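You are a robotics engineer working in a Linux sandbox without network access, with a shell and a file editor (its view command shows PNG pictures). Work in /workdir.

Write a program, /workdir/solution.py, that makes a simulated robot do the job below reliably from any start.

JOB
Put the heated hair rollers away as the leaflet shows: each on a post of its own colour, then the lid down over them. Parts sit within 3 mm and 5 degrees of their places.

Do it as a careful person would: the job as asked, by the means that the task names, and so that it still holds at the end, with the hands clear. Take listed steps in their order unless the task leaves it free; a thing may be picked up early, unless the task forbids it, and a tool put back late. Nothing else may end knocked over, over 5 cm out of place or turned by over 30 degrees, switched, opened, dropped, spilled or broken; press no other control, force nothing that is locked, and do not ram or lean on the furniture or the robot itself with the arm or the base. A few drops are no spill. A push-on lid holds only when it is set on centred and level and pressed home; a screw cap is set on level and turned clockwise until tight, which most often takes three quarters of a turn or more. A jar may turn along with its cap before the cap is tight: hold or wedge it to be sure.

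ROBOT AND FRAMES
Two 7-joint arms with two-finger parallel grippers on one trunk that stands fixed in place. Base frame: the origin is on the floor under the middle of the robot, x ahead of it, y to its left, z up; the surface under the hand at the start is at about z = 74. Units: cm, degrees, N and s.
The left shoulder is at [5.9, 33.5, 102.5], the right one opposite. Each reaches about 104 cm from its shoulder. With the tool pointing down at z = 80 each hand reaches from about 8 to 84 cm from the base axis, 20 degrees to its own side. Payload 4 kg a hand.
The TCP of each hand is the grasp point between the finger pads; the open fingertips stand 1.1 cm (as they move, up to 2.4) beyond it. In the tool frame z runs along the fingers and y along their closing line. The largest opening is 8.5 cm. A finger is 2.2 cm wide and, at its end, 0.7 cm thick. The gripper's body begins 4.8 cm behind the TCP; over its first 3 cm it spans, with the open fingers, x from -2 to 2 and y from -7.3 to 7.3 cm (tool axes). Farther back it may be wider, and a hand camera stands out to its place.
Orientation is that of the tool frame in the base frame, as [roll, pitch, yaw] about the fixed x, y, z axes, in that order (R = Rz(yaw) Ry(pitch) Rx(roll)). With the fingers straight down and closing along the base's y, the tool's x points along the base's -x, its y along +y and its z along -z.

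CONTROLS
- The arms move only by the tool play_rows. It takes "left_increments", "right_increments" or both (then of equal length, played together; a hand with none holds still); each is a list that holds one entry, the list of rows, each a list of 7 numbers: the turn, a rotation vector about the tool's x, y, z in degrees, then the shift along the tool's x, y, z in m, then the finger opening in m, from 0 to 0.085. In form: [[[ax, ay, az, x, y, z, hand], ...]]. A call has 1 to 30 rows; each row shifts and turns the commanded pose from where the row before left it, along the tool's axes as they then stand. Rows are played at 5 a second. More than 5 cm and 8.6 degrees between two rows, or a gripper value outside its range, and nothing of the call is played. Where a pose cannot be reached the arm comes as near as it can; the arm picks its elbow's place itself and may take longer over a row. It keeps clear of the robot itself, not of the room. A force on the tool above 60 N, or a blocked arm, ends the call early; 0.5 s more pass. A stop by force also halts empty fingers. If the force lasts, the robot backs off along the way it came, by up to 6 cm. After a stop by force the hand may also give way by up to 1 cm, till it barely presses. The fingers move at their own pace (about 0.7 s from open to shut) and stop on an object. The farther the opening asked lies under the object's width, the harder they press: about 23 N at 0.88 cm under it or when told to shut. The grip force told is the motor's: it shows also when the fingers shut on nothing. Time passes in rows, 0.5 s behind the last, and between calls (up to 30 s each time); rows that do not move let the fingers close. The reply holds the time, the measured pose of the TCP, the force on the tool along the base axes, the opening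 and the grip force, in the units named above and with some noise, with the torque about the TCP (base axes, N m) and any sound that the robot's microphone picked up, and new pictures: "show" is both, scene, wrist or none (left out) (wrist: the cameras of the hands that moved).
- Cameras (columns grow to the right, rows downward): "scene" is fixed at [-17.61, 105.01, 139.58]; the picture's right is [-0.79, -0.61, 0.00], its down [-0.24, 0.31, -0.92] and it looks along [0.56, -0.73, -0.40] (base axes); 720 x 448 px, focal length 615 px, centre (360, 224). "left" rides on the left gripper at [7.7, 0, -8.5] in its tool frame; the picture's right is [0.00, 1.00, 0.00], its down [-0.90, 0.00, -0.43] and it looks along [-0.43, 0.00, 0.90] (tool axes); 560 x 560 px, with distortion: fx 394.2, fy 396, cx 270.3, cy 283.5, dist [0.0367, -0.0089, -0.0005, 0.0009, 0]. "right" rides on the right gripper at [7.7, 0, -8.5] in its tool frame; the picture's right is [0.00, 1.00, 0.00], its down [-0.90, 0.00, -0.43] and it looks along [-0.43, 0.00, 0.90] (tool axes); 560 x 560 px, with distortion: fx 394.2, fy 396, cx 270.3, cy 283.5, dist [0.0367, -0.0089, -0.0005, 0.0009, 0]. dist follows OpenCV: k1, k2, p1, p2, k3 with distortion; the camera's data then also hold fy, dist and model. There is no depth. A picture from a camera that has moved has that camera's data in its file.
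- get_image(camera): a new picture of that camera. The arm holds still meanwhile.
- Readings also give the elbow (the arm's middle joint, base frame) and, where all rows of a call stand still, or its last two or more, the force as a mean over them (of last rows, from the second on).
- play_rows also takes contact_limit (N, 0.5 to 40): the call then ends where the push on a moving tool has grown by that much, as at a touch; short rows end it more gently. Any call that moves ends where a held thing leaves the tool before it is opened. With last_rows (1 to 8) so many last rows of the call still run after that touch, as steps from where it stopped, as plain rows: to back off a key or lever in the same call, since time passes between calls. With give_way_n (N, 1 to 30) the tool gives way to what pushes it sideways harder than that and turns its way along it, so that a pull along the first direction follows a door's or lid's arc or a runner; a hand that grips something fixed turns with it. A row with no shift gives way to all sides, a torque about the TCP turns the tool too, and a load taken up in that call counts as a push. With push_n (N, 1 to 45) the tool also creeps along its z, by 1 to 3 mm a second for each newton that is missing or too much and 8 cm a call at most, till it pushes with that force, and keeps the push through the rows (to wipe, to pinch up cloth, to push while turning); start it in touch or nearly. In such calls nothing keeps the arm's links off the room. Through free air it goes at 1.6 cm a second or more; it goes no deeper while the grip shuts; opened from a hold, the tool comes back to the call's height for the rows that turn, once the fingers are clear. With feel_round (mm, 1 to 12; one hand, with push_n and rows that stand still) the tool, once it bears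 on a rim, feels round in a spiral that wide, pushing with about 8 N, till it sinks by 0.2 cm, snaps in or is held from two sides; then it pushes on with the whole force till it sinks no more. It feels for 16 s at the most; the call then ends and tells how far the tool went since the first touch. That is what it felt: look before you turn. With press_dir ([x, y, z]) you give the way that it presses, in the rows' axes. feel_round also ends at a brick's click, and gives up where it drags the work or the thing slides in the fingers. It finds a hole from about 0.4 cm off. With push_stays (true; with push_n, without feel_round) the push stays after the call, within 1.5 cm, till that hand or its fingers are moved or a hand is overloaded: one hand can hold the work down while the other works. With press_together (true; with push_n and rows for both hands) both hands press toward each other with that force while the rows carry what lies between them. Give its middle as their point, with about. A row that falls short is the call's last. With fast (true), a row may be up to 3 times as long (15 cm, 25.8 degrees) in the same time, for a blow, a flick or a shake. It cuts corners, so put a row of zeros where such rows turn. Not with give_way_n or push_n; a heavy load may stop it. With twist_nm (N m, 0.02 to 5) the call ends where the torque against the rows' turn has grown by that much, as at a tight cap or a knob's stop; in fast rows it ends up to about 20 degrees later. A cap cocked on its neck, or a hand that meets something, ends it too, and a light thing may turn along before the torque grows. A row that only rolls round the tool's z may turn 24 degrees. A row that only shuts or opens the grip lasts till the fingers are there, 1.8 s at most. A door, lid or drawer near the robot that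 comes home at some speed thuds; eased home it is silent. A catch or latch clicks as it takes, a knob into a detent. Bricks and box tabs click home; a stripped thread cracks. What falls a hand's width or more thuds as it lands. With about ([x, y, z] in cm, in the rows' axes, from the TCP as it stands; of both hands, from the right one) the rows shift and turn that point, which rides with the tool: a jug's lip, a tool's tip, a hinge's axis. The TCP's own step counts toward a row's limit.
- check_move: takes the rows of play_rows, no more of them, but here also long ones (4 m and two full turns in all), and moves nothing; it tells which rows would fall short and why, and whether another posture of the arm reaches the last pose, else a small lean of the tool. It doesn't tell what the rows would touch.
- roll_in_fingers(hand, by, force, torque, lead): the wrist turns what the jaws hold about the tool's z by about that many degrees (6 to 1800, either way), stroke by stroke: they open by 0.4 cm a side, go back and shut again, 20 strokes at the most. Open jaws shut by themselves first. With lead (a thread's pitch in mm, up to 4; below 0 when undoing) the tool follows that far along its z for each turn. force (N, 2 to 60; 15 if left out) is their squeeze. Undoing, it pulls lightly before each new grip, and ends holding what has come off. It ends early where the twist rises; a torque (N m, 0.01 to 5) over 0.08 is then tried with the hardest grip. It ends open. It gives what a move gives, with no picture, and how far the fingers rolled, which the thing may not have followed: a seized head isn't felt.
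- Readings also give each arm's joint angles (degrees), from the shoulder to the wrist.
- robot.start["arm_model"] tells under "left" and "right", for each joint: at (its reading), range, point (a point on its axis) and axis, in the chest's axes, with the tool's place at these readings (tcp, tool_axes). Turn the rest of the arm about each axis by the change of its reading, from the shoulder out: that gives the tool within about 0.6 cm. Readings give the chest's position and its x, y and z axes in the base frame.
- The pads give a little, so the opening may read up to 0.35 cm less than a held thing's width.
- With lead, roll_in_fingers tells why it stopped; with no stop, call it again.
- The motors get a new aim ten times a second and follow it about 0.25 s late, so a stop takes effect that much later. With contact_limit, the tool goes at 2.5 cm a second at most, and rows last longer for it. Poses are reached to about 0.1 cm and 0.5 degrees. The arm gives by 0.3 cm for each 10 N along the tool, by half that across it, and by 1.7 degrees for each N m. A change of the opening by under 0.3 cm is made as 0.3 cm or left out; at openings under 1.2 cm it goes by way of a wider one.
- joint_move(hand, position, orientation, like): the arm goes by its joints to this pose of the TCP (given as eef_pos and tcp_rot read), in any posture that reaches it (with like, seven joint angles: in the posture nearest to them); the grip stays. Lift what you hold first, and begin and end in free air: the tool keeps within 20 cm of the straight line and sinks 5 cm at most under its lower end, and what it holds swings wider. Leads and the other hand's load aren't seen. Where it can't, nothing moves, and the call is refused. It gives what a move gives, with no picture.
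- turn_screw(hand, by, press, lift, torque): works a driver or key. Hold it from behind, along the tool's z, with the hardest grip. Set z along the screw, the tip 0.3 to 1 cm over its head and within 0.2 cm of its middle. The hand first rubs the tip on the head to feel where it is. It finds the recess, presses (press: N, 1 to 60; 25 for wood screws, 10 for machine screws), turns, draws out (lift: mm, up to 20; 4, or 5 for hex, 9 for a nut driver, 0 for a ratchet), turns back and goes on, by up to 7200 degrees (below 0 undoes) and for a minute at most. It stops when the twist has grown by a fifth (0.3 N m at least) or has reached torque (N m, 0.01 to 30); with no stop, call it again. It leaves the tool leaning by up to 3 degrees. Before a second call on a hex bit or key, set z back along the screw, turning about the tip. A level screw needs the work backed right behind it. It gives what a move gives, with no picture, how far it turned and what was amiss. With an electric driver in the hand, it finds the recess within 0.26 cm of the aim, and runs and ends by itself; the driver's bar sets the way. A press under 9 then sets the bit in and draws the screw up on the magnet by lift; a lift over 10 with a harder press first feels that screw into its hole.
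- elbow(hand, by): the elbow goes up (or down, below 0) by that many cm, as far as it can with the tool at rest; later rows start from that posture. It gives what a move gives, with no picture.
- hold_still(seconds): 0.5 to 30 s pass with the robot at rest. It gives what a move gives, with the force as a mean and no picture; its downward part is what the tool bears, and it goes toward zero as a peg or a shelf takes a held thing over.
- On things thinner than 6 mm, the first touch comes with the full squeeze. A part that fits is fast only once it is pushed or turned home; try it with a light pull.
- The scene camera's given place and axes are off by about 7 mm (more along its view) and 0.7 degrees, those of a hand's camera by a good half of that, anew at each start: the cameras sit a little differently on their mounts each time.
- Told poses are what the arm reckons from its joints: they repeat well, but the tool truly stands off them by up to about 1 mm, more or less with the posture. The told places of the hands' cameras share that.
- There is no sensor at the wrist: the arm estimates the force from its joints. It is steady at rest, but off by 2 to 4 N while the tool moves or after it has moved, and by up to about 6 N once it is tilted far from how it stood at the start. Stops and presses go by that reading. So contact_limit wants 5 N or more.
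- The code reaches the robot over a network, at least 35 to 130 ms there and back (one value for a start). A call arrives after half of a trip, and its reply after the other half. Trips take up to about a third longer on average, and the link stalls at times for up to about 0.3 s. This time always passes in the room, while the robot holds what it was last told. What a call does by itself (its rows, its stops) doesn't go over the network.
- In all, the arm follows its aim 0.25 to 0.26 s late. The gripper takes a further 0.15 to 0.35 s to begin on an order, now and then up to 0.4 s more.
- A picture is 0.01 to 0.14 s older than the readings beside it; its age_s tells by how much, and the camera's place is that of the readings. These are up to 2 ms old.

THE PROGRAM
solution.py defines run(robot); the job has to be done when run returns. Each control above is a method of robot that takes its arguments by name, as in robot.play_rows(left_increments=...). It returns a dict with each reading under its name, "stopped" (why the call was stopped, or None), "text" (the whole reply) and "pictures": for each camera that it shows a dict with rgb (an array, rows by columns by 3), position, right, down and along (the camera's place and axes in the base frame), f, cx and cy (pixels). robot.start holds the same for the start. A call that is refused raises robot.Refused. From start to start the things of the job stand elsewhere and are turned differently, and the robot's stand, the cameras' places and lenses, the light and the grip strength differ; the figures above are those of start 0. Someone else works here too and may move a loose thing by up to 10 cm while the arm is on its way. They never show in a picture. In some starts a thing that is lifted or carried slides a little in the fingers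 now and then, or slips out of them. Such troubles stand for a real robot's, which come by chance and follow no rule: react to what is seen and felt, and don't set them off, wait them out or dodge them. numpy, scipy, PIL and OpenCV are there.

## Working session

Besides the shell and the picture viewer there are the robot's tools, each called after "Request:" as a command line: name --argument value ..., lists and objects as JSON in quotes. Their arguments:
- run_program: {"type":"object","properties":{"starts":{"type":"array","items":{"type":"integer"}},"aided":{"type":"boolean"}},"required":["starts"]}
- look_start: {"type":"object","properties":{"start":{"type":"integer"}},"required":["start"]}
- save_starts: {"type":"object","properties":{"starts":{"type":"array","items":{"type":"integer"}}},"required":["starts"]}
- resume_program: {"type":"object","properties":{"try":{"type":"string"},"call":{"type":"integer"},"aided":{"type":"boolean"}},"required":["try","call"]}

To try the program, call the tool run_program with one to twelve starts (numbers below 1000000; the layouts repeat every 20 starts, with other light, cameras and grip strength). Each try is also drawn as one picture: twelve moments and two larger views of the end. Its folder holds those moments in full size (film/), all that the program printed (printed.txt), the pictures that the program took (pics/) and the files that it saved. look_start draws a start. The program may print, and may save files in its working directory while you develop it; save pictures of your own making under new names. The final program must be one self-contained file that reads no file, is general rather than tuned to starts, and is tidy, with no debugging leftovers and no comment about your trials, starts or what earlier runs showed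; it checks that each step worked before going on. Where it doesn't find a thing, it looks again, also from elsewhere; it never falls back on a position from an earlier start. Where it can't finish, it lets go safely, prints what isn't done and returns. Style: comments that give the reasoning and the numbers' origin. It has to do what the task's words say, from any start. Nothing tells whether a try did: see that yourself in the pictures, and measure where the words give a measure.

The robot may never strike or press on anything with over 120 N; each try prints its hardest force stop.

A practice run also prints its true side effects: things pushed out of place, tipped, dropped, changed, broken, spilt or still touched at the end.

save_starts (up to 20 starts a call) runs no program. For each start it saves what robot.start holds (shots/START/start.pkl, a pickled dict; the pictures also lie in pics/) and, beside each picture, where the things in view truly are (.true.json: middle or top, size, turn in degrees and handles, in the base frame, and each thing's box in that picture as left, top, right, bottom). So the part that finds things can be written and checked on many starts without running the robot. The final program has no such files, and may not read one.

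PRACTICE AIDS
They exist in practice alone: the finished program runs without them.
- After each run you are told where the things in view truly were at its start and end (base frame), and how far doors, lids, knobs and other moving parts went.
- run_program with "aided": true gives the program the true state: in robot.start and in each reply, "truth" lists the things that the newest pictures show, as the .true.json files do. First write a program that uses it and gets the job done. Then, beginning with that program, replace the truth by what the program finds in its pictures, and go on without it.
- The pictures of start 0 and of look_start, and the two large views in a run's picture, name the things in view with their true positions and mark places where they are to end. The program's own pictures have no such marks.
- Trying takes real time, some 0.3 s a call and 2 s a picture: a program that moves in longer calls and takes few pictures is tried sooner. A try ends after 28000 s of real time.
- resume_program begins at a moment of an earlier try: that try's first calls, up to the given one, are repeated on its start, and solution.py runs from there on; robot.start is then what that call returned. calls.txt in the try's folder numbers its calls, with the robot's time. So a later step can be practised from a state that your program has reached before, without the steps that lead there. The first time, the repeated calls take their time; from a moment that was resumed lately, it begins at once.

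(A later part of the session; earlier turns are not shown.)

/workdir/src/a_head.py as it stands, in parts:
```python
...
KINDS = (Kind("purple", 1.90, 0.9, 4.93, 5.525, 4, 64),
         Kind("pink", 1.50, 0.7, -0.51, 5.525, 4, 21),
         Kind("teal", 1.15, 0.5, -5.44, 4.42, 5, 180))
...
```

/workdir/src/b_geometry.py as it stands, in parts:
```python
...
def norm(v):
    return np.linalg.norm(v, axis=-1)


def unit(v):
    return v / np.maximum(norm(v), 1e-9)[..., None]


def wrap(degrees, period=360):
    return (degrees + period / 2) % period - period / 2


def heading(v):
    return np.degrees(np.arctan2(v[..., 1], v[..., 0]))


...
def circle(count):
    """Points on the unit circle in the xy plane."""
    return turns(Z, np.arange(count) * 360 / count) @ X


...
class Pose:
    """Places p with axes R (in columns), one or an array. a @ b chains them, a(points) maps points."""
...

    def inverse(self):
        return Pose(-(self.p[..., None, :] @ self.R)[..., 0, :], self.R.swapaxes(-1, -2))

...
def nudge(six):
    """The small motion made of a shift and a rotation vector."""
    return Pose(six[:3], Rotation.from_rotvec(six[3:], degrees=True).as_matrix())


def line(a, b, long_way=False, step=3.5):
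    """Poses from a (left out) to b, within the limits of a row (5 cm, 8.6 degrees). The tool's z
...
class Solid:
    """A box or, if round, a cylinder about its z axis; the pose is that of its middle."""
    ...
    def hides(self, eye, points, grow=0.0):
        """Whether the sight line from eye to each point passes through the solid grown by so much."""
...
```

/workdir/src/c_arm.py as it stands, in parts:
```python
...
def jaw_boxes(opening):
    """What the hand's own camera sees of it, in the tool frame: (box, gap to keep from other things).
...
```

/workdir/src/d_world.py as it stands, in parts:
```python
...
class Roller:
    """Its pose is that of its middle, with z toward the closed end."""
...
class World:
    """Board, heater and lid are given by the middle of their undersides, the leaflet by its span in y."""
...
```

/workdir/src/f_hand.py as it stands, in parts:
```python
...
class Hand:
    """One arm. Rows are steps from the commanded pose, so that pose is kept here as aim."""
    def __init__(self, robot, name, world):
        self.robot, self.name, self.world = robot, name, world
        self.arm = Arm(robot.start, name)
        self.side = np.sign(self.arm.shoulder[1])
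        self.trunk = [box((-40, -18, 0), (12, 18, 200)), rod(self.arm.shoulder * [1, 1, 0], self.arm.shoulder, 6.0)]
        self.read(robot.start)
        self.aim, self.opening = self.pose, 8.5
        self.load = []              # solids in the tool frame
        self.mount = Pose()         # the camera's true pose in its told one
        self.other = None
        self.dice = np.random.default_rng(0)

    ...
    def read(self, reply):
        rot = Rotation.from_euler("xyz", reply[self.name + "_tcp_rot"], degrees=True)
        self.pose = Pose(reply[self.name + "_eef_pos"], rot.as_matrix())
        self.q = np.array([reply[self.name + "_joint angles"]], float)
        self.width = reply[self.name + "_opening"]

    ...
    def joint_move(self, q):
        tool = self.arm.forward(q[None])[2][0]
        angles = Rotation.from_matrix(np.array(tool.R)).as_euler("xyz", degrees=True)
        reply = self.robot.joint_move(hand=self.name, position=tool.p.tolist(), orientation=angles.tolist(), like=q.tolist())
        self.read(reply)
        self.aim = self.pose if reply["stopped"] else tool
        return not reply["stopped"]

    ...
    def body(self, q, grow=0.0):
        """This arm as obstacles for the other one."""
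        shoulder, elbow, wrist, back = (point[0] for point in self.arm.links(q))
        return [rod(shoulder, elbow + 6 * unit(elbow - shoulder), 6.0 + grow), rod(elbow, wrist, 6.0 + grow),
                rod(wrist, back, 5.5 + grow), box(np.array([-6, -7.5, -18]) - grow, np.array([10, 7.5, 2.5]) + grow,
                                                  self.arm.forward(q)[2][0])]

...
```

```bash
cd /workdir; sed -n '222,240p' runs/006_start23/printed.txt | cut -c1-330; echo; sed -n '128,148p;312,330p;368,384p' runs/006_start33/printed.txt | cut -c1-330
```

```text
   276.4 play_ l n=23  [60.59, -13.68, 89.61] [179.9, -41.7, -89.9] F [0.4, 2.0, 1.8] w 4.17 [ 15  55 -23  67 -26  44  81] 
look 48 hover
   277.7 play_ l n=2  [60.54, -15.33, 85.23] [-179.8, -41.9, -90.2] F [0.8, 1.6, 1.1] w 4.17 [ 16  59 -24  67 -26  40  83] 
look 49 near
   280.2 play_ l n=2 8 [60.48, -17.01, 80.85] [-179.8, -41.9, -90.2] F [0.7, 2.5, 2.9] w 4.17 [ 18  64 -23  65 -28  37  86] 
left to go [-0.12 -0.02 -0.06]
   282.1 play_ l n=1  [60.55, -16.99, 80.93] [-179.8, -41.9, -90.2] F [1.8, 1.8, 3.4] w 2.97 [ 18  64 -23  65 -28  37  86] 
   284.0 play_ l n=17  [61.77, -12.99, 92.91] [-179.9, -42.0, -89.1] F [-0.4, 2.2, 0.6] w 0.0 [ 14  53 -22  64 -26  48  79] ['stopped in row 6 (left hand): the held thing left the tool; the commanded pose is now the measured one']
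MISHAP the left arm was stopped on its way
   285.6 play_ l n=1  [61.76, -13.0, 92.91] [-179.9, -42.0, -89.1] F [-0.4, 2.0, 0.3] w 8.5 [ 14  53 -22  64 -26  48  79] 
look 50 lost
   287.1 play_ l n=4  [61.68, -13.0, 106.03] [-179.8, -41.9, -89.1] F [0.1, 2.3, 0.2] w 8.5 [ 16  46 -20  51 -24  64  68] 
look 51 lost
== pink [ 63.7 -21.9  76.5] False right ('lay',) 90.0 6.2
   291.2 play_ l n=1  [61.68, -13.0, 105.99] [-179.9, -42.0, -89.1] F [0.1, 2.1, 0.8] w 8.5 [ 16  46 -20  51 -24  64  68] 
   294.2 joint l n=0  [43.96, 55.02, 104.99] [-179.7, -0.1, -80.1] F [0.1, 0.6, -1.3] w 8.5 [-30  18   0  84   0  78 111] 
   295.0 play_ l n=1  [44.01, 54.99, 104.98] [-179.8, -0.1, -80.1] F [0.1, 0.6, -1.2] w 8.5 [-30  18   0  84   0  78 110] 
   296.4 play_ r n=1  [44.02, -34.47, 105.02] [179.9, 0.1, 80.0] F [0.3, -1.2, 0.0] w 7.49 [-2 10  1 94  0 75 82] 
   299.1 play_ r n=10  [62.21, -22.8, 88.09] [179.7, -15.1, 30.2] F [-0.8, -0.7, 0.4] w 7.49 [ 10  35   5  92 -13  40  33] 

== purple [ 65.5 -19.4  75.9] False right ('lay',) 90.0 3.8
   169.9 play_ l n=1  [61.28, 22.38, 95.47] [179.9, -15.0, -136.1] F [-0.7, -2.7, -3.0] w 4.43 [ -3  48 -19  54   2  88 125] 
   172.7 joint l n=0  [44.06, 54.9, 104.89] [-180.0, 0.2, -80.1] F [-1.5, -3.8, -0.6] w 4.43 [-30  18   0  84   0  78 110] 
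   174.2 play_ l n=1  [43.95, 55.03, 105.02] [-180.0, 0.2, -80.1] F [1.1, -2.0, -0.7] w 4.43 [-30  18   0  84   0  78 110] 
   175.1 play_ r n=1  [44.04, -24.56, 105.09] [180.0, -0.1, 80.0] F [-0.3, 2.1, 0.2] w 5.05 [10 12 -3 92  1 76 67] 
   177.9 play_ r n=10  [65.55, -19.45, 87.25] [179.8, 0.2, 90.1] F [0.7, 1.4, 1.0] w 5.05 [11 49 -5 63  4 68 75] 
look 28 hover
   178.9 play_ r n=2  [65.51, -19.42, 82.26] [179.8, 0.2, 90.1] F [0.7, 0.9, 1.2] w 5.05 [11 53 -5 66  4 62 74] 
look 29 near
   181.6 play_ r n=2 8 [65.5, -19.38, 77.21] [179.8, 0.2, 90.1] F [-0.7, 2.4, 1.1] w 5.05 [11 56 -5 68  5 56 74] 
left to go [0.   0.02 0.01]
   183.4 play_ r n=1  [65.5, -19.38, 77.25] [179.8, 0.2, 90.1] F [-0.7, 2.5, 1.1] w 3.75 [11 56 -5 68  5 56 74] 
   187.9 play_ r n=5  [65.52, -19.43, 90.95] [-180.0, -0.1, 90.0] F [-0.2, 1.8, -0.7] w 0.0 [11 48 -4 59  3 73 75] ['stopped in row 5 (right hand): the held thing left the tool; the commanded pose is now the measured one']
MISHAP the right arm was stopped on its way
   189.4 play_ r n=1  [65.53, -19.41, 90.97] [-180.0, -0.1, 90.0] F [-0.5, 1.6, 0.8] w 8.53 [11 48 -4 59  3 73 75] 
look 30 lost
   191.1 play_ r n=5  [65.53, -19.38, 105.94] [-180.0, -0.1, 90.1] F [-0.1, 2.4, -0.7] w 8.53 [11 46 -5 36  3 99 76] 
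look 31 lost
== purple [ 77.6 -19.5  75.9] False right ('lay',) 90.0 3.8
   196.0 play_ r n=1  [65.52, -19.42, 105.98] [-180.0, -0.1, 90.0] F [-0.4, 2.4, 0.4] w 5.05 [11 46 -5 36  3 99 76] 
   198.3 play_ r n=8  [74.7, -18.91, 86.8] [165.0, -0.1, 78.8] F [1.7, 1.0, 0.7] w 5.05 [14 53  0 58  8 56 61] 
   382.0 play_ r n=1  [43.97, -24.5, 105.03] [-179.9, 0.3, 80.1] F [0.4, 2.9, 1.6] w 3.56 [12 12 -1 92  0 76 67] 
   383.2 play_ l n=1  [44.01, 55.02, 105.03] [-179.9, 0.0, -79.9] F [-1.0, -2.4, 0.8] w 4.16 [-30  18   0  84   0  78 110] 
   386.8 play_ l n=15  [39.12, 16.04, 86.42] [179.9, 25.0, -110.1] F [-2.6, -1.1, 0.5] w 4.16 [ 32  32 -18 110  37  59  36] 
look 67 hover
   387.8 play_ l n=2  [39.46, 17.09, 81.63] [179.9, 24.9, -110.1] F [-2.4, -1.0, 0.5] w 4.16 [ 33  37 -16 113  42  52  31] 
look 68 near
   390.4 play_ l n=2 8 [39.79, 18.13, 76.95] [-180.0, 24.8, -110.0] F [-2.2, 0.3, 2.4] w 4.16 [ 34  42 -12 116  47  44  26] 
left to go [-0.06  0.01  0.05]
   391.6 play_ l n=1  [39.77, 18.09, 76.94] [-180.0, 24.8, -110.0] F [-1.7, 0.6, 1.3] w 3.0 [ 34  42 -12 116  47  44  26] 
   393.7 play_ l n=5  [39.83, 18.13, 93.98] [-180.0, 24.7, -110.0] F [-2.2, -1.6, -0.9] w 0.0 [ 27  23 -20 107  32  68  46] ['heard: thud', 'stopped in row 5 (left hand): the held thing left the tool; the commanded pose is now the measured one']
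MISHAP the left arm was stopped on its way
   395.4 play_ l n=1  [39.84, 18.13, 93.98] [180.0, 24.8, -110.0] F [-2.6, -1.8, -0.1] w 8.53 [ 27  23 -20 106  32  68  46] 
look 69 lost
   397.0 play_ l n=4  [39.78, 18.11, 106.09] [180.0, 24.7, -110.0] F [-2.1, -1.4, -1.2] w 8.53 [ 26  15 -22  93  27  86  58] 
look 70 lost
== pink [37.1  8.1 75.5] False right ('stand', 'lay') 65.0 3.0
   398.9 play_ l n=1  [39.78, 18.11, 106.05] [180.0, 24.8, -110.0] F [-2.1, -1.5, -1.1] w 8.53 [ 26  15 -22  93  27  86  58] 
   402.3 joint l n=0  [44.01, 55.06, 104.95] [179.9, 0.3, -80.2] F [-1.6, -4.8, -0.5] w 8.53 [-32  18  -2  84   1  78 110] 
   403.0 play_ l n=1  [44.0, 55.01, 105.05] [179.9, 0.3, -80.2] F [-1.4, -2.7, -0.6] w 8.53 [-32  18  -2  84   1  78 110] 
   453.6 play_ l n=1  [42.02, 35.36, 80.45] [179.7, -14.9, -120.0] F [1.2, -0.1, -0.5] w 0.0 [-24  37 -16 112  -2  43 132] 
   457.4 play_ l n=15  [71.84, 18.9, 93.27] [179.8, -14.9, -76.3] F [-0.6, -2.4, -2.7] w 0.0 [ 3 53 -7 46 -9 76 71] 
look 78 over
HELD ('medium pink roller', [66.8, 17.3, 82.3], 0, 155.0) [71.91 18.56 89.86]
   459.2 play_ l n=3  [76.73, 20.06, 98.13] [-179.8, -15.0, -76.1] F [-0.6, -0.7, -0.4] w 0.0 [  4  69   7   2 -22 104  68] 
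look 79 low
HELD ('large purple roller', [70.8, 23.9, 82.3], 0, -166.0) [76.83 19.72 94.72]
   461.9 play_ l n=6 8 [76.95, 20.12, 92.97] [180.0, -14.9, -76.2] F [-0.1, -2.0, 0.1] w 0.0 [  8  64  24  23 -36  91  76] 
left to go [-0.21 -0.11 -0.3 ]
   463.3 play_ l n=1  [76.95, 20.14, 92.97] [-180.0, -14.9, -76.1] F [-0.1, -2.0, 0.1] w 3.59 [  8  64  24  23 -36  91  76] 
   465.0 play_ l n=3  [76.65, 20.79, 98.45] [-179.8, -14.8, -76.2] F [1.3, -3.1, -2.4] w 3.59 [  4  68  28   2 -42 105  68] ['left hand out of reach, approached as far as the arm can: row 2 (row 2: joint 4 at its end (1 is at the shoulder); short by 1.2 cm and 0.0 degrees)']
look 80 after
RESULT ('large purple roller', [70.8, 23.9, 82.3], 0, -166.0) [72.14 18.63 82.3 ]
== teal [59.2 -8.6 78.1] True right ('post', 'stand') 14.999999999999998 2.3
   467.4 play_ l n=1  [76.65, 20.8, 98.41] [-179.8, -14.8, -76.2] F [1.3, -3.0, -2.4] w 3.59 [  4  68  28   2 -42 105  69] 
   471.8 joint l n=0  [43.92, 55.01, 105.01] [-179.8, -0.1, -79.8] F [-1.0, -2.9, -0.1] w 3.59 [ -7  19  33  85 -11  79 121] 
   472.5 play_ l n=1  [43.95, 55.01, 104.98] [-179.9, -0.1, -79.8] F [-1.0, -2.9, -0.1] w 3.59 [ -7  19  33  85 -11  79 121] 
```

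```bash
cd /workdir; cat > dev/sh2.py <<'E'
import sys,pickle,cv2,numpy as np,glob
cols=int(sys.argv[1]);sc=float(sys.argv[2]);t=[]
for a in sys.argv[3:]:
    n,idx=a.split(':');S=pickle.load(open(sorted(glob.glob(f'runs/*{n}/shots.pkl'))[-1],'rb'))
    for i in eval('['+idx+']'):
        c=cv2.resize(cv2.imdecode(S[i]['pic']['rgb'],1)[:,:,::-1].copy(),None,fx=sc,fy=sc,interpolation=cv2.INTER_CUBIC if sc>1 else cv2.INTER_AREA)
        cv2.putText(c,f"{n} {i} {S[i]['tag']} {S[i]['cam']}",(5,18),0,.55,(0,255,255));t.append(c)
while len(t)%cols:t.append(t[0]*0)
cv2.imwrite('view/a.jpg',np.vstack([np.hstack(t[i:i+cols]) for i in range(0,len(t),cols)]),[cv2.IMWRITE_JPEG_QUALITY,93])
E
python dev/sh2.py 4 0.8 t23:50,51,52,53 t33:70,71,73,74,75 t27:2,3 t39:3
```

```text
(no output)
```

View /workdir/view/a.jpg

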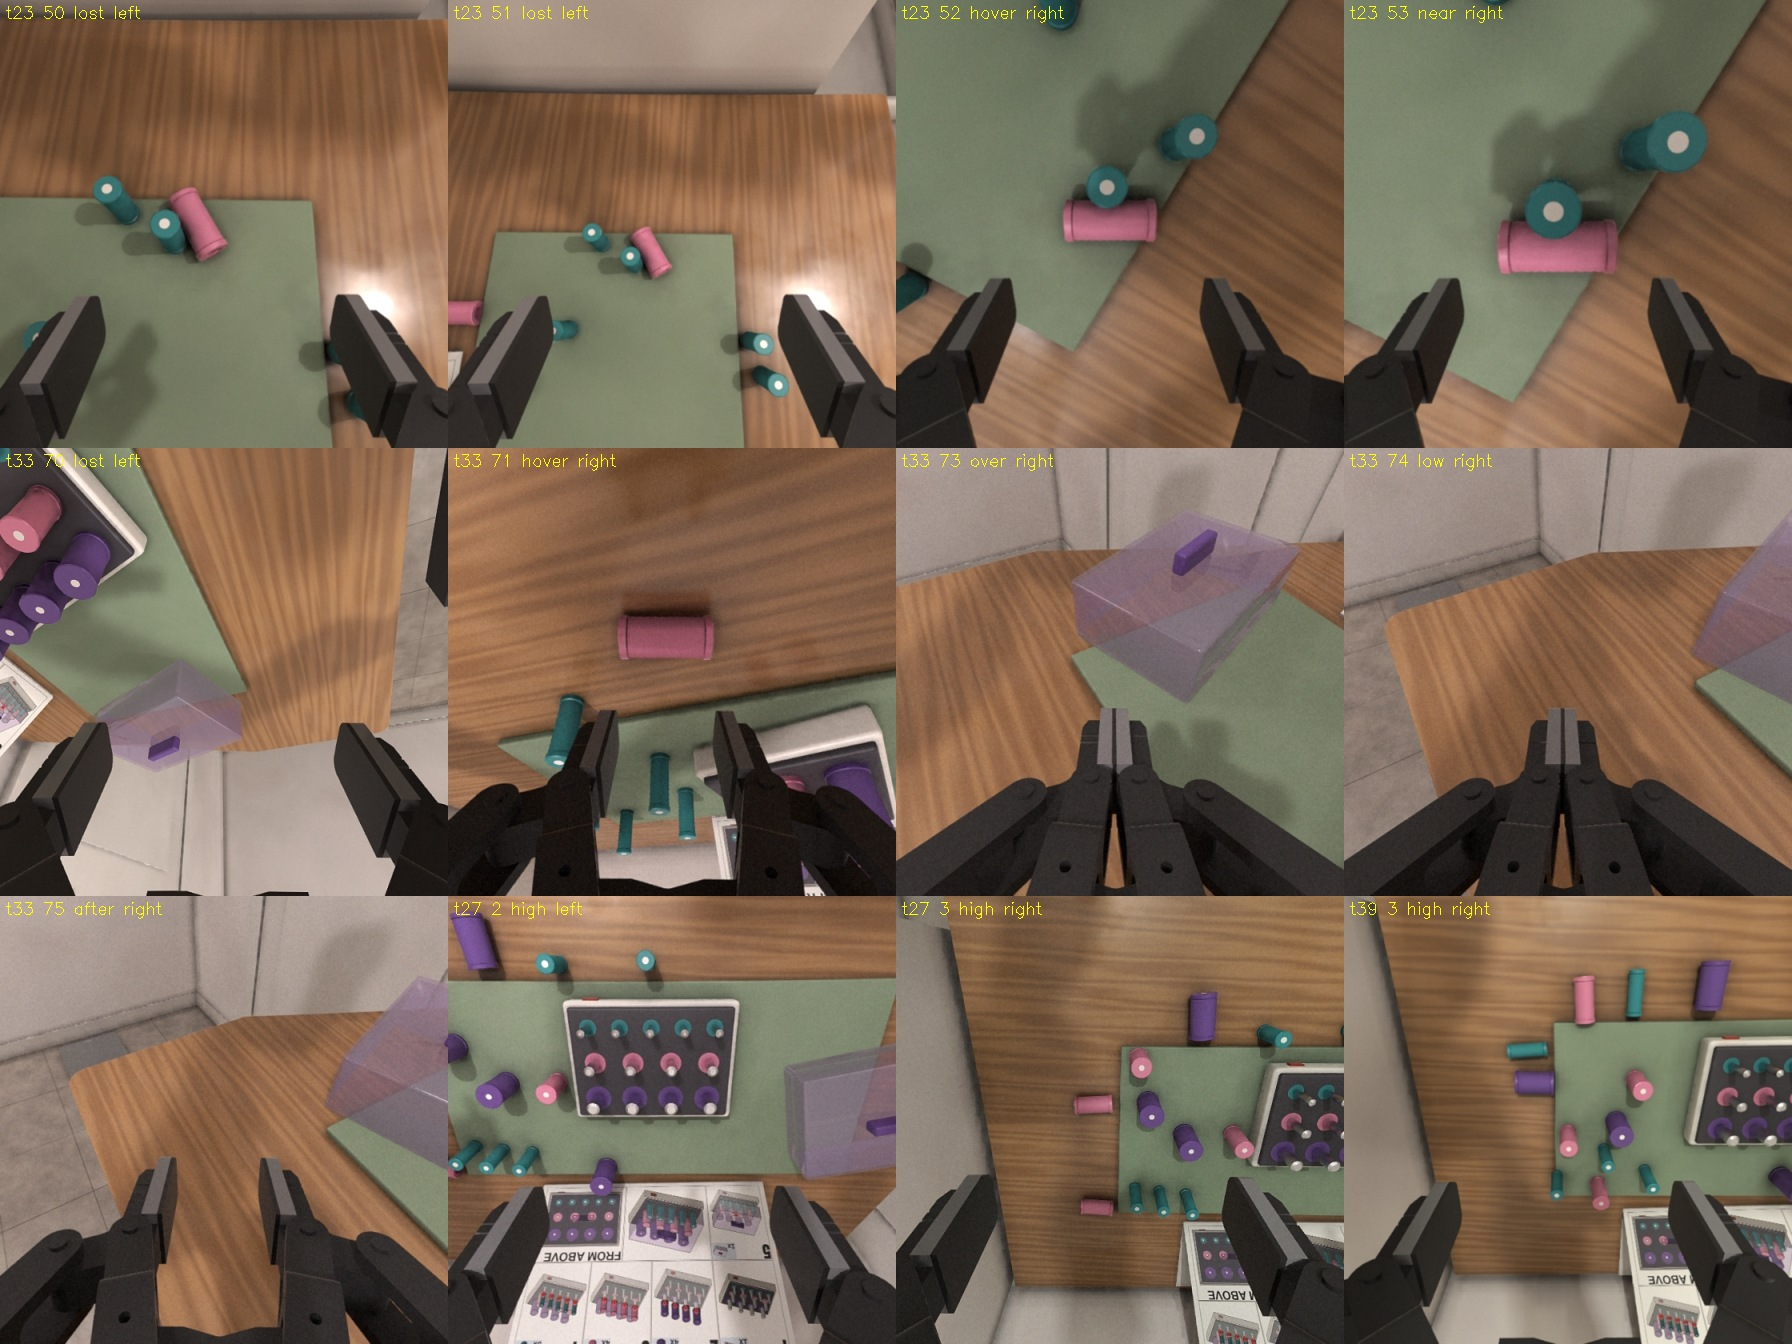

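```bash
cd /workdir; cat > dev/c1.py <<'E'
import pickle,glob,cv2,numpy as np
def chroma(rgb):
    l=np.log(cv2.GaussianBlur(rgb.astype(np.float32),(0,0),0.8)+4);return l[...,[0,2]]-l[...,[1]]
tiles=[]
for f in sorted(glob.glob('runs/006*/shots.pkl')):
    S=pickle.load(open(f,'rb'))
    for cam in('left','right'):
        H=np.zeros((300,300));gs=[]
        for s in [s for s in S if s['cam']==cam and 'lid' not in s['tag']][::2]:
            rgb=cv2.imdecode(s['pic']['rgb'],1);c=chroma(rgb)
            m=(c[...,0]<0.12)&(c[...,0]>-.25)&(c.sum(2)<-.15)&(c[...,1]<-.12)&(rgb.max(2)>60)
            if m.sum()>8000: gs.append(np.median(c[m],0))
            k=c[rgb.max(2)>35]-(gs[0]+[.135,.19]);H+=np.histogram2d(k[:,1],k[:,0],300,[[-1.5,1.5],[-1.5,1.5]])[0]
        gs=np.array(gs);print(f[9:16],cam,gs[0].round(3),gs.std(0).round(3),np.abs(gs-gs[0]).max(0).round(3))
        t=cv2.applyColorMap((np.clip(np.log(H+1)/11,0,1)*255).astype(np.uint8)[::-1],cv2.COLORMAP_TURBO)
        for v in(0,50,100,150,200,250): cv2.line(t,(v,0),(v,300),(90,90,90));cv2.line(t,(0,v),(300,v),(90,90,90))
        tiles.append(t)
cv2.imwrite('view/a.png',np.vstack([np.hstack(tiles[i:i+5]) for i in range(0,20,5)]))
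E
python dev/c1.py
```

```text
start21 left [-0.074 -0.27 ] [0.005 0.004] [0.021 0.012]
start21 right [-0.038 -0.266] [0.003 0.005] [0.011 0.01 ]
start22 left [-0.007 -0.262] [0.003 0.004] [0.007 0.01 ]
start22 right [-0.005 -0.251] [0.006 0.008] [0.015 0.021]
start23 left [-0.037 -0.222] [0.005 0.005] [0.016 0.013]
start23 right [-0.059 -0.198] [0.002 0.006] [0.008 0.017]
start25 left [-0.104 -0.19 ] [0.003 0.012] [0.009 0.029]
start25 right [-0.092 -0.19 ] [0.004 0.008] [0.007 0.021]
start26 left [-0.007 -0.299] [0.002 0.003] [0.006 0.007]
start26 right [-0.031 -0.284] [0.003 0.004] [0.012 0.015]
start27 left [-0.061 -0.189] [0.002 0.003] [0.004 0.01 ]
start27 right [-0.098 -0.215] [0.007 0.006] [0.025 0.018]
start29 left [-0.081 -0.254] [0.004 0.007] [0.013 0.016]
start29 right [-0.082 -0.225] [0.002 0.007] [0.005 0.016]
start33 left [-0.059 -0.202] [0.005 0.005] [0.02  0.014]
start33 right [-0.051 -0.19 ] [0.004 0.004] [0.013 0.011]
start34 left [-0.006 -0.267] [0.004 0.006] [0.017 0.015]
start34 right [-0.013 -0.253] [0.002 0.006] [0.005 0.014]
start39 left [-0.071 -0.214] [0.003 0.003] [0.008 0.006]
start39 right [-0.086 -0.228] [0.006 0.006] [0.013 0.02 ]
```

View /workdir/view/a.png

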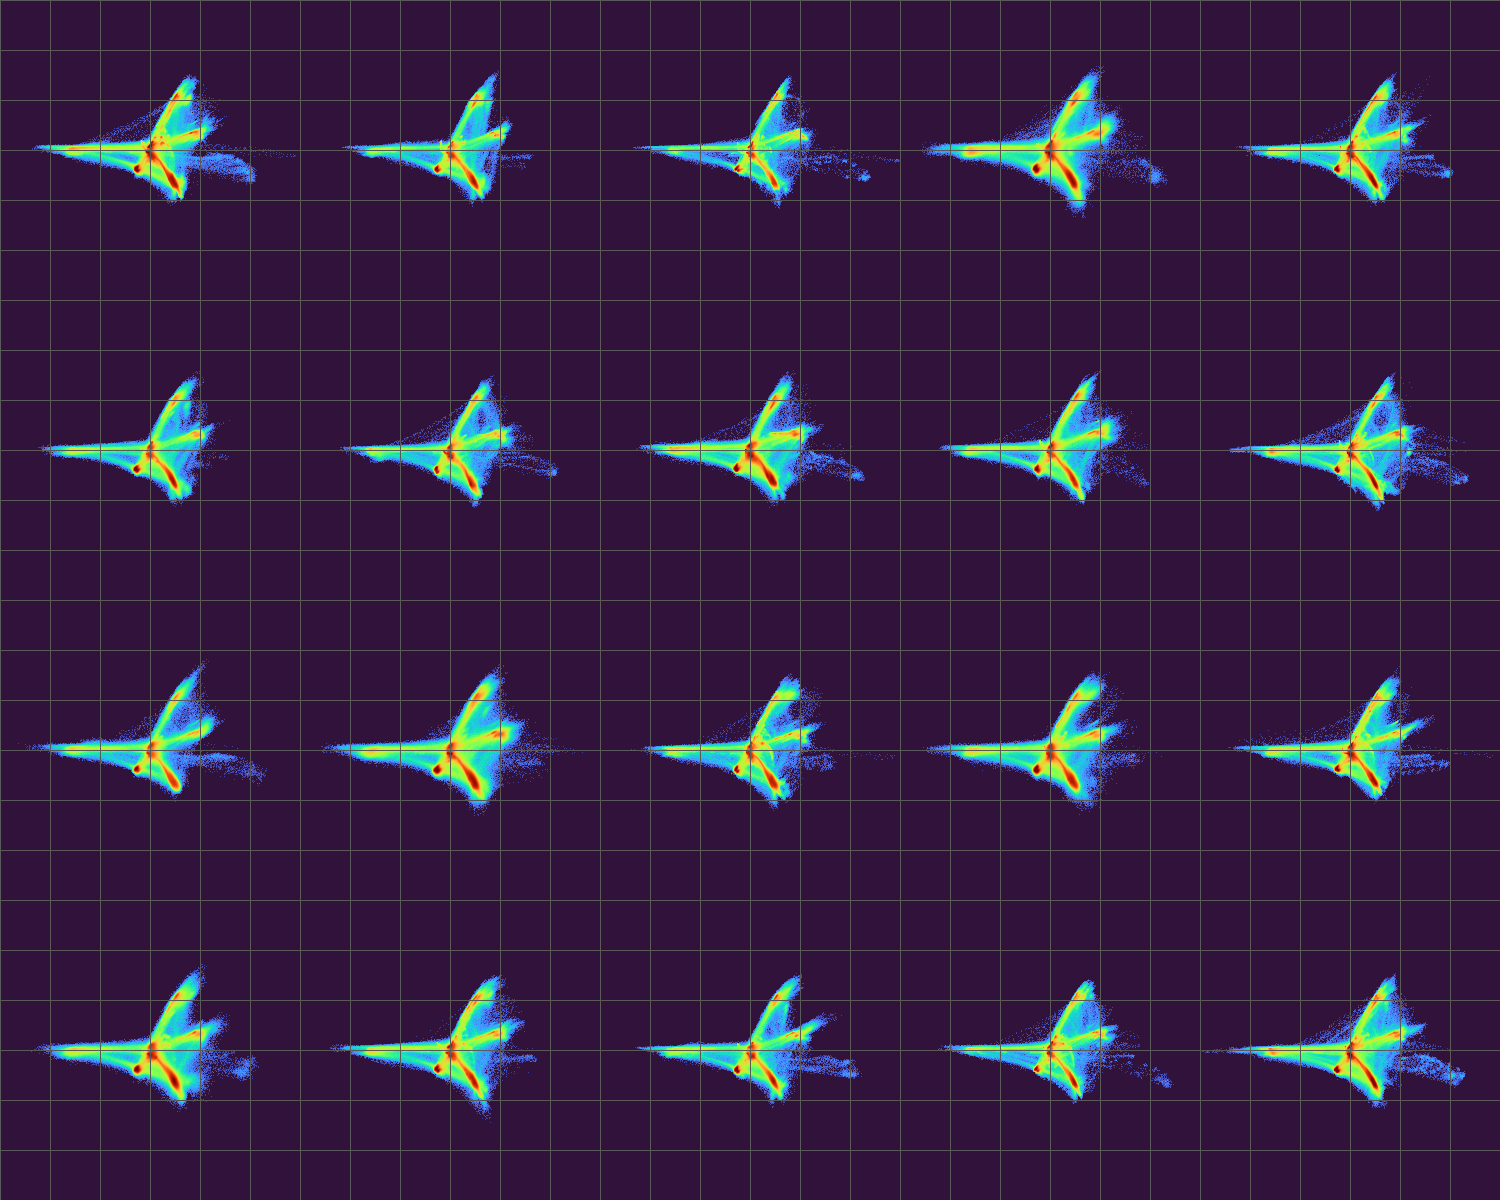

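```bash
cd /workdir; cat > src/e_vision.py <<'E'


# ---------------------------------------------------------------- pictures

# Hue (the direction of (ln R/G, ln B/G) as seen from grey), half its spread, and the saturations
# between which a pixel comes to count. From colour histograms; the lid's tint stays under 0.3.
COLOURS = {"purple": (63, 20, 0.28, 0.42), "pink": (19, 22, 0.20, 0.32), "teal": (180, 22, 0.25, 0.42),
           "wood": (-53, 20, 0.15, 0.25), "green": (-125, 25, 0.10, 0.17)}
GREEN = np.array([-0.135, -0.19])       # the board's (ln R/G, ln B/G) in white light

# A convex patch of a thing. Its colour ends at its outline; with sign -1 it is a hole in that colour.
Part = namedtuple("Part", "corners colour sign", defaults=[1])
Edges = namedtuple("Edges", "view points normals pixels")
Fit = namedtuple("Fit", "pose matched quality")     # outline points that lie on an edge; their share of those in sight


def ramp(value, low, high):
    return np.clip((value - low) / (high - low), 0, 1)


def sample(image, pixels):
    """The image between its pixels; 0 outside it."""
    flat = pixels.reshape(-1, 2).astype(np.float32)
    rows = np.resize(flat, (len(flat) // 256 + 1, 256, 2))      # remap takes no list of over 32767
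    values = cv2.remap(image, rows, None, cv2.INTER_LINEAR).reshape(-1, *image.shape[2:])
    return values[:len(flat)].reshape(pixels.shape[:-1] + image.shape[2:])


class View:
    """A picture from a hand's camera, sorted into the known colours."""

    def __init__(self, picture, hand):
        self.hand, self.tool, self.picture = hand, hand.pose, picture
        self.told = Pose(picture["position"], np.array([picture[axis] for axis in ("right", "down", "along")]).T)
        self.robot = ([Solid(self.tool @ solid.pose, 2 * solid.half) for solid, _ in jaw_boxes(hand.width)]
                      + hand.other.body(hand.other.q))
        self.rgb = cv2.GaussianBlur(picture["rgb"].astype(np.float32), (0, 0), 0.8)
        self.bright = self.rgb.max(2)
        chroma = np.log((self.rgb[..., ::2] + 4) / (self.rgb[..., 1:2] + 4))    # the 4 calms the noise in the dark
        red, blue = chroma[..., 0], chroma[..., 1]
        # Each camera has its own cast. It is read off the board, the one thing that is greenish under any of them.
        greenish = (-0.25 < red) & (red < 0.12) & (blue < -0.12) & (red + blue < -0.15) & (self.bright > 60)
        if greenish.sum() > hand.green_seen:
            hand.green_seen, hand.cast = greenish.sum(), np.median(chroma[greenish], 0) - GREEN
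        chroma = (chroma - hand.cast).astype(np.float32)
        hue, self.saturation = heading(chroma), norm(chroma)
        self.like = {name: ramp(np.abs(wrap(hue - middle)), spread + 5, spread - 5) * ramp(self.saturation, low, high)
                     * ramp(self.bright, 14, 26) for name, (middle, spread, low, high) in COLOURS.items()}
        self.bare = self.like["wood"] + self.like["green"]

    def camera(self):
        return self.told @ self.hand.mount

    def pixels(self, points, camera=None):
        local = (camera or self.camera()).inverse()(points)
        depth = np.maximum(local[..., 2], 0.5)
        # Clipped well outside the picture, where the lens model would fold back.
        x, y = np.clip(local[..., 0] / depth, -1.5, 1.5), np.clip(local[..., 1] / depth, -1.5, 1.5)
        k1, k2, p1, p2, k3 = self.picture["dist"]
        r2 = x * x + y * y
        gain = 1 + r2 * (k1 + r2 * (k2 + r2 * k3)) + 2 * p1 * y + 2 * p2 * x
        return np.stack([self.picture["cx"] + self.picture["f"] * (x * gain + p2 * r2),
                         self.picture["cy"] + self.picture["fy"] * (y * gain + p1 * r2)], -1)

    def at(self, image, points):
        return sample(image, self.pixels(points))

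    def sees(self, points, blockers=()):
        """Which points are in the picture and not behind the robot or one of the blockers."""
        pixels, eye = self.pixels(points), self.camera().p
        seen = ((pixels > 6) & (pixels < np.array(self.bright.shape[::-1]) - 7)).all(-1)
        for solid in self.robot + list(blockers):
            if seen.any():
                seen[seen] = ~solid.hides(eye, points[seen], 0.1)
        return seen

    def blank(self, image, points, margin=5):
        """Sets the image to 0 within the outline of the points and so many pixels round it."""
        hull = cv2.convexHull(np.round(self.pixels(points)).astype(np.int32))
        cv2.fillConvexPoly(image, hull, 0)
        cv2.polylines(image, [hull], True, 0, 2 * margin)

    def outline(self, pose, corners):
        """Points about 5 pixels apart on the outline of a convex part, in its own frame, and the outward normals."""
        pixels = self.pixels(pose(corners))
        first = cv2.convexHull(pixels.astype(np.float32), returnPoints=False)[:, 0]
        second = np.roll(first, -1)
        counts = np.minimum(norm(pixels[second] - pixels[first]) // 5 + 1, 60).astype(int)
        share = np.concatenate([(np.arange(count) + 0.5) / count for count in counts])[:, None]
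        first, second = np.repeat(first, counts), np.repeat(second, counts)
        along = unit(pixels[second] - pixels[first])
        return corners[first] + share * (corners[second] - corners[first]), along[:, ::-1] * [1, -1]

    def edges(self, pose, parts, blockers, reach):
        """Along each normal of the parts' outlines, the strongest edge within reach (pixels) at which the
        colour changes the right way. Also how many outline points are in sight and could show one."""
        found, in_sight = [], 0
        offsets = np.arange(-reach - 2.5, reach + 2.6, 0.5)
        middle = offsets[5:-5]
        for part in parts:
            points, normals = self.outline(pose, part.corners)
            seen = self.sees(pose(points), blockers)
            points, normals = points[seen], normals[seen]
            pixels = self.pixels(pose(points))
            lines = pixels[:, None] + offsets[:, None] * normals[:, None]
            like, rgb = sample(self.like[part.colour], lines), sample(self.rgb, lines)
            drop = part.sign * (like[:, :-10] - like[:, 10:])
            slope = norm(rgb[:, 7:-3] - rgb[:, 3:-7])
            best = (slope * ramp(drop, 0.2, 0.7) / (1 + (middle / reach) ** 2)).argmax(1)
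            rows = np.arange(len(best))
            peak = np.maximum(slope - 0.6 * slope[rows, best, None], 0) * (np.abs(middle - middle[best, None]) < 2.1)
            shift = peak @ middle / (peak.sum(1) + 1e-6)
            good = drop[rows, best] > 0.4
            found.append((points[good], normals[good], (pixels + shift[:, None] * normals)[good]))
            in_sight += np.where(good | (like.min(1, initial=1) < 0.5), 1, 0.3).sum()
        return Edges(self, *map(np.vstack, zip(*found))), in_sight


def misfit(edges, pose, mount):
    """In pixels, across the outline."""
    pixels = edges.view.pixels(pose(edges.points), edges.view.told @ mount)
    return ((pixels - edges.pixels) * edges.normals).sum(1)


def solve(residuals, x, sigma, weight, scale):
    """A robust least-squares step from x, for unknowns that are 0 give or take sigma.
    Residuals well over scale (pixels) belong to other edges and lose their say."""
    sigma, r = np.asarray(sigma, float), residuals(x)
    J = np.stack([(residuals(x + 0.01 * step) - r) / 0.01 for step in np.diag(sigma)], 1)
    now, change = x / np.maximum(sigma, 1e-9), np.zeros(len(x))
    for width in scale * np.array([4, 2.5, 1.5, 1, 1, 1]):
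        w = weight / (1 + ((r + J @ change) / width) ** 2)
        change = -np.linalg.solve(J.T @ (w[:, None] * J) + np.eye(len(x)), J.T @ (w * r) + now)
    return x + change * sigma


def fit(view, parts, pose, sigma, blockers=(), reach=8):
    """Moves a thing until its parts' outlines lie on the picture's edges. sigma tells how far it may be
    off the given pose: along its own three axes, then about them."""
    x, mount = np.zeros(6), view.hand.mount
    for within in (reach, (reach + 3) / 2, 3):
        edges, in_sight = view.edges(pose @ nudge(x), parts, blockers, within)
        if len(edges.points) < 8:
            return Fit(pose, 0, 0.0)
        # Neighbouring points err alike: together they count as 20 measurements that are good to half a pixel.
        x = solve(lambda x: misfit(edges, pose @ nudge(x), mount), x, sigma, 80 / len(edges.points), within / 4)
    matched = (np.abs(misfit(edges, pose @ nudge(x), mount)) < 1.3).sum()
    return Fit(pose @ nudge(x), matched, matched / in_sight)
E
python - <<'E'
p='/workdir/src/f_hand.py';s=open(p).read()
s=s.replace("""        self.other = None
""","""        self.cast, self.green_seen = np.array([0.08, -0.04]), 3000     # a usual colour cast, till more of the board is seen
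        self.other = None
""")
open(p,'w').write(s)
p='/workdir/src/b_geometry.py';s=open(p).read()
s=s.replace("""    def inverse(self):""","""    def __bool__(self):
        return self.p.size > 0

    def inverse(self):""")
open(p,'w').write(s)
E
cat > dev/lab.py <<'E'
import sys,pickle,glob,time,os
for f in 'a_head b_geometry c_arm d_world e_vision e_finding f_hand g_plan'.split():
    if os.path.exists(f'src/{f}.py'): exec(compile(open(f'src/{f}.py').read(),f,'exec'))
np.set_printoptions(precision=2,suppress=True,linewidth=200)
class R0: pass
def load(n):
    f=sorted(glob.glob(f'runs/*start{n}/shots.pkl'))[-1] if isinstance(n,int) else n
    S=pickle.load(open(f,'rb'));k=int(f.split('start')[1].split('/')[0])%20
    r=R0();r.start=pickle.load(open(f'shots/{k}/start.pkl','rb'));w=World()
    H={h:Hand(r,h,w) for h in('left','right')};H['left'].other,H['right'].other=H['right'],H['left']
    return S,w,H
def mk(s,H):
    h=H[s['cam']];h.pose=Pose(s['p'],s['R']);h.width=s['width'];h.q=s['q'];h.other.q=s['oq']
    return View(dict(s['pic'],rgb=cv2.imdecode(s['pic']['rgb'],1)),h)
KN={k.name:k for k in KINDS}
def setw(w,s):
    w.board=Pose(s['board']);w.leaflet=(w.board.p[1]-22,w.board.p[1]+22);w.heater=Pose(*s['heater']);w.lid=s['lid'] and Pose(*s['lid'])
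    w.loose=[Roller(KN[k],Pose(p,R)) for k,p,R in s['loose']]
    for p,f in zip(w.posts,s['filled']): p.filled=f
def draw(view,items,sc=2,crop=None):
    im=cv2.resize(view.picture['rgb'][:,:,::-1].copy(),None,fx=sc,fy=sc,interpolation=cv2.INTER_CUBIC)
    for pose,parts,bl in items:
        for p in parts:
            pts,_=view.outline(pose,p.corners);pts=pts[view.sees(pose(pts),bl)]
            for u in view.pixels(pose(pts)): cv2.circle(im,tuple(((u+.5)*sc-.5).round().astype(int)),1 if sc>1 else 0,(0,255,255),-1)
    return im
def tile(t,cols,out='view/a.jpg'):
    t=list(t)
    while len(t)%cols:t.append(t[0]*0)
    cv2.imwrite(out,np.vstack([np.hstack(t[i:i+cols]) for i in range(0,len(t),cols)]),[cv2.IMWRITE_JPEG_QUALITY,93])
STARTS=[21,22,23,25,26,27,29,33,34,39]
E
cat > dev/c2.py <<'E'
exec(open('dev/lab.py').read())
t=[]
for n,i in[(23,53),(22,3),(27,2),(21,20),(26,30),(39,101)]:
    S,w,H=load(n);mk(S[0],H);mk(S[1],H);v=mk(S[i],H);L=v.like
    im=L['purple'][...,None]*[255,0,140]+L['pink'][...,None]*[160,120,255]+L['teal'][...,None]*[255,255,0]+L['wood'][...,None]*[0,60,120]+L['green'][...,None]*[0,120,0]
    t+=[v.picture['rgb'][...,::-1],np.clip(im,0,255).astype(np.uint8)]
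tile([cv2.resize(x,None,fx=.8,fy=.8,interpolation=cv2.INTER_AREA) for x in t],4)
E
python dev/c2.py
```

```text
(no output)
```

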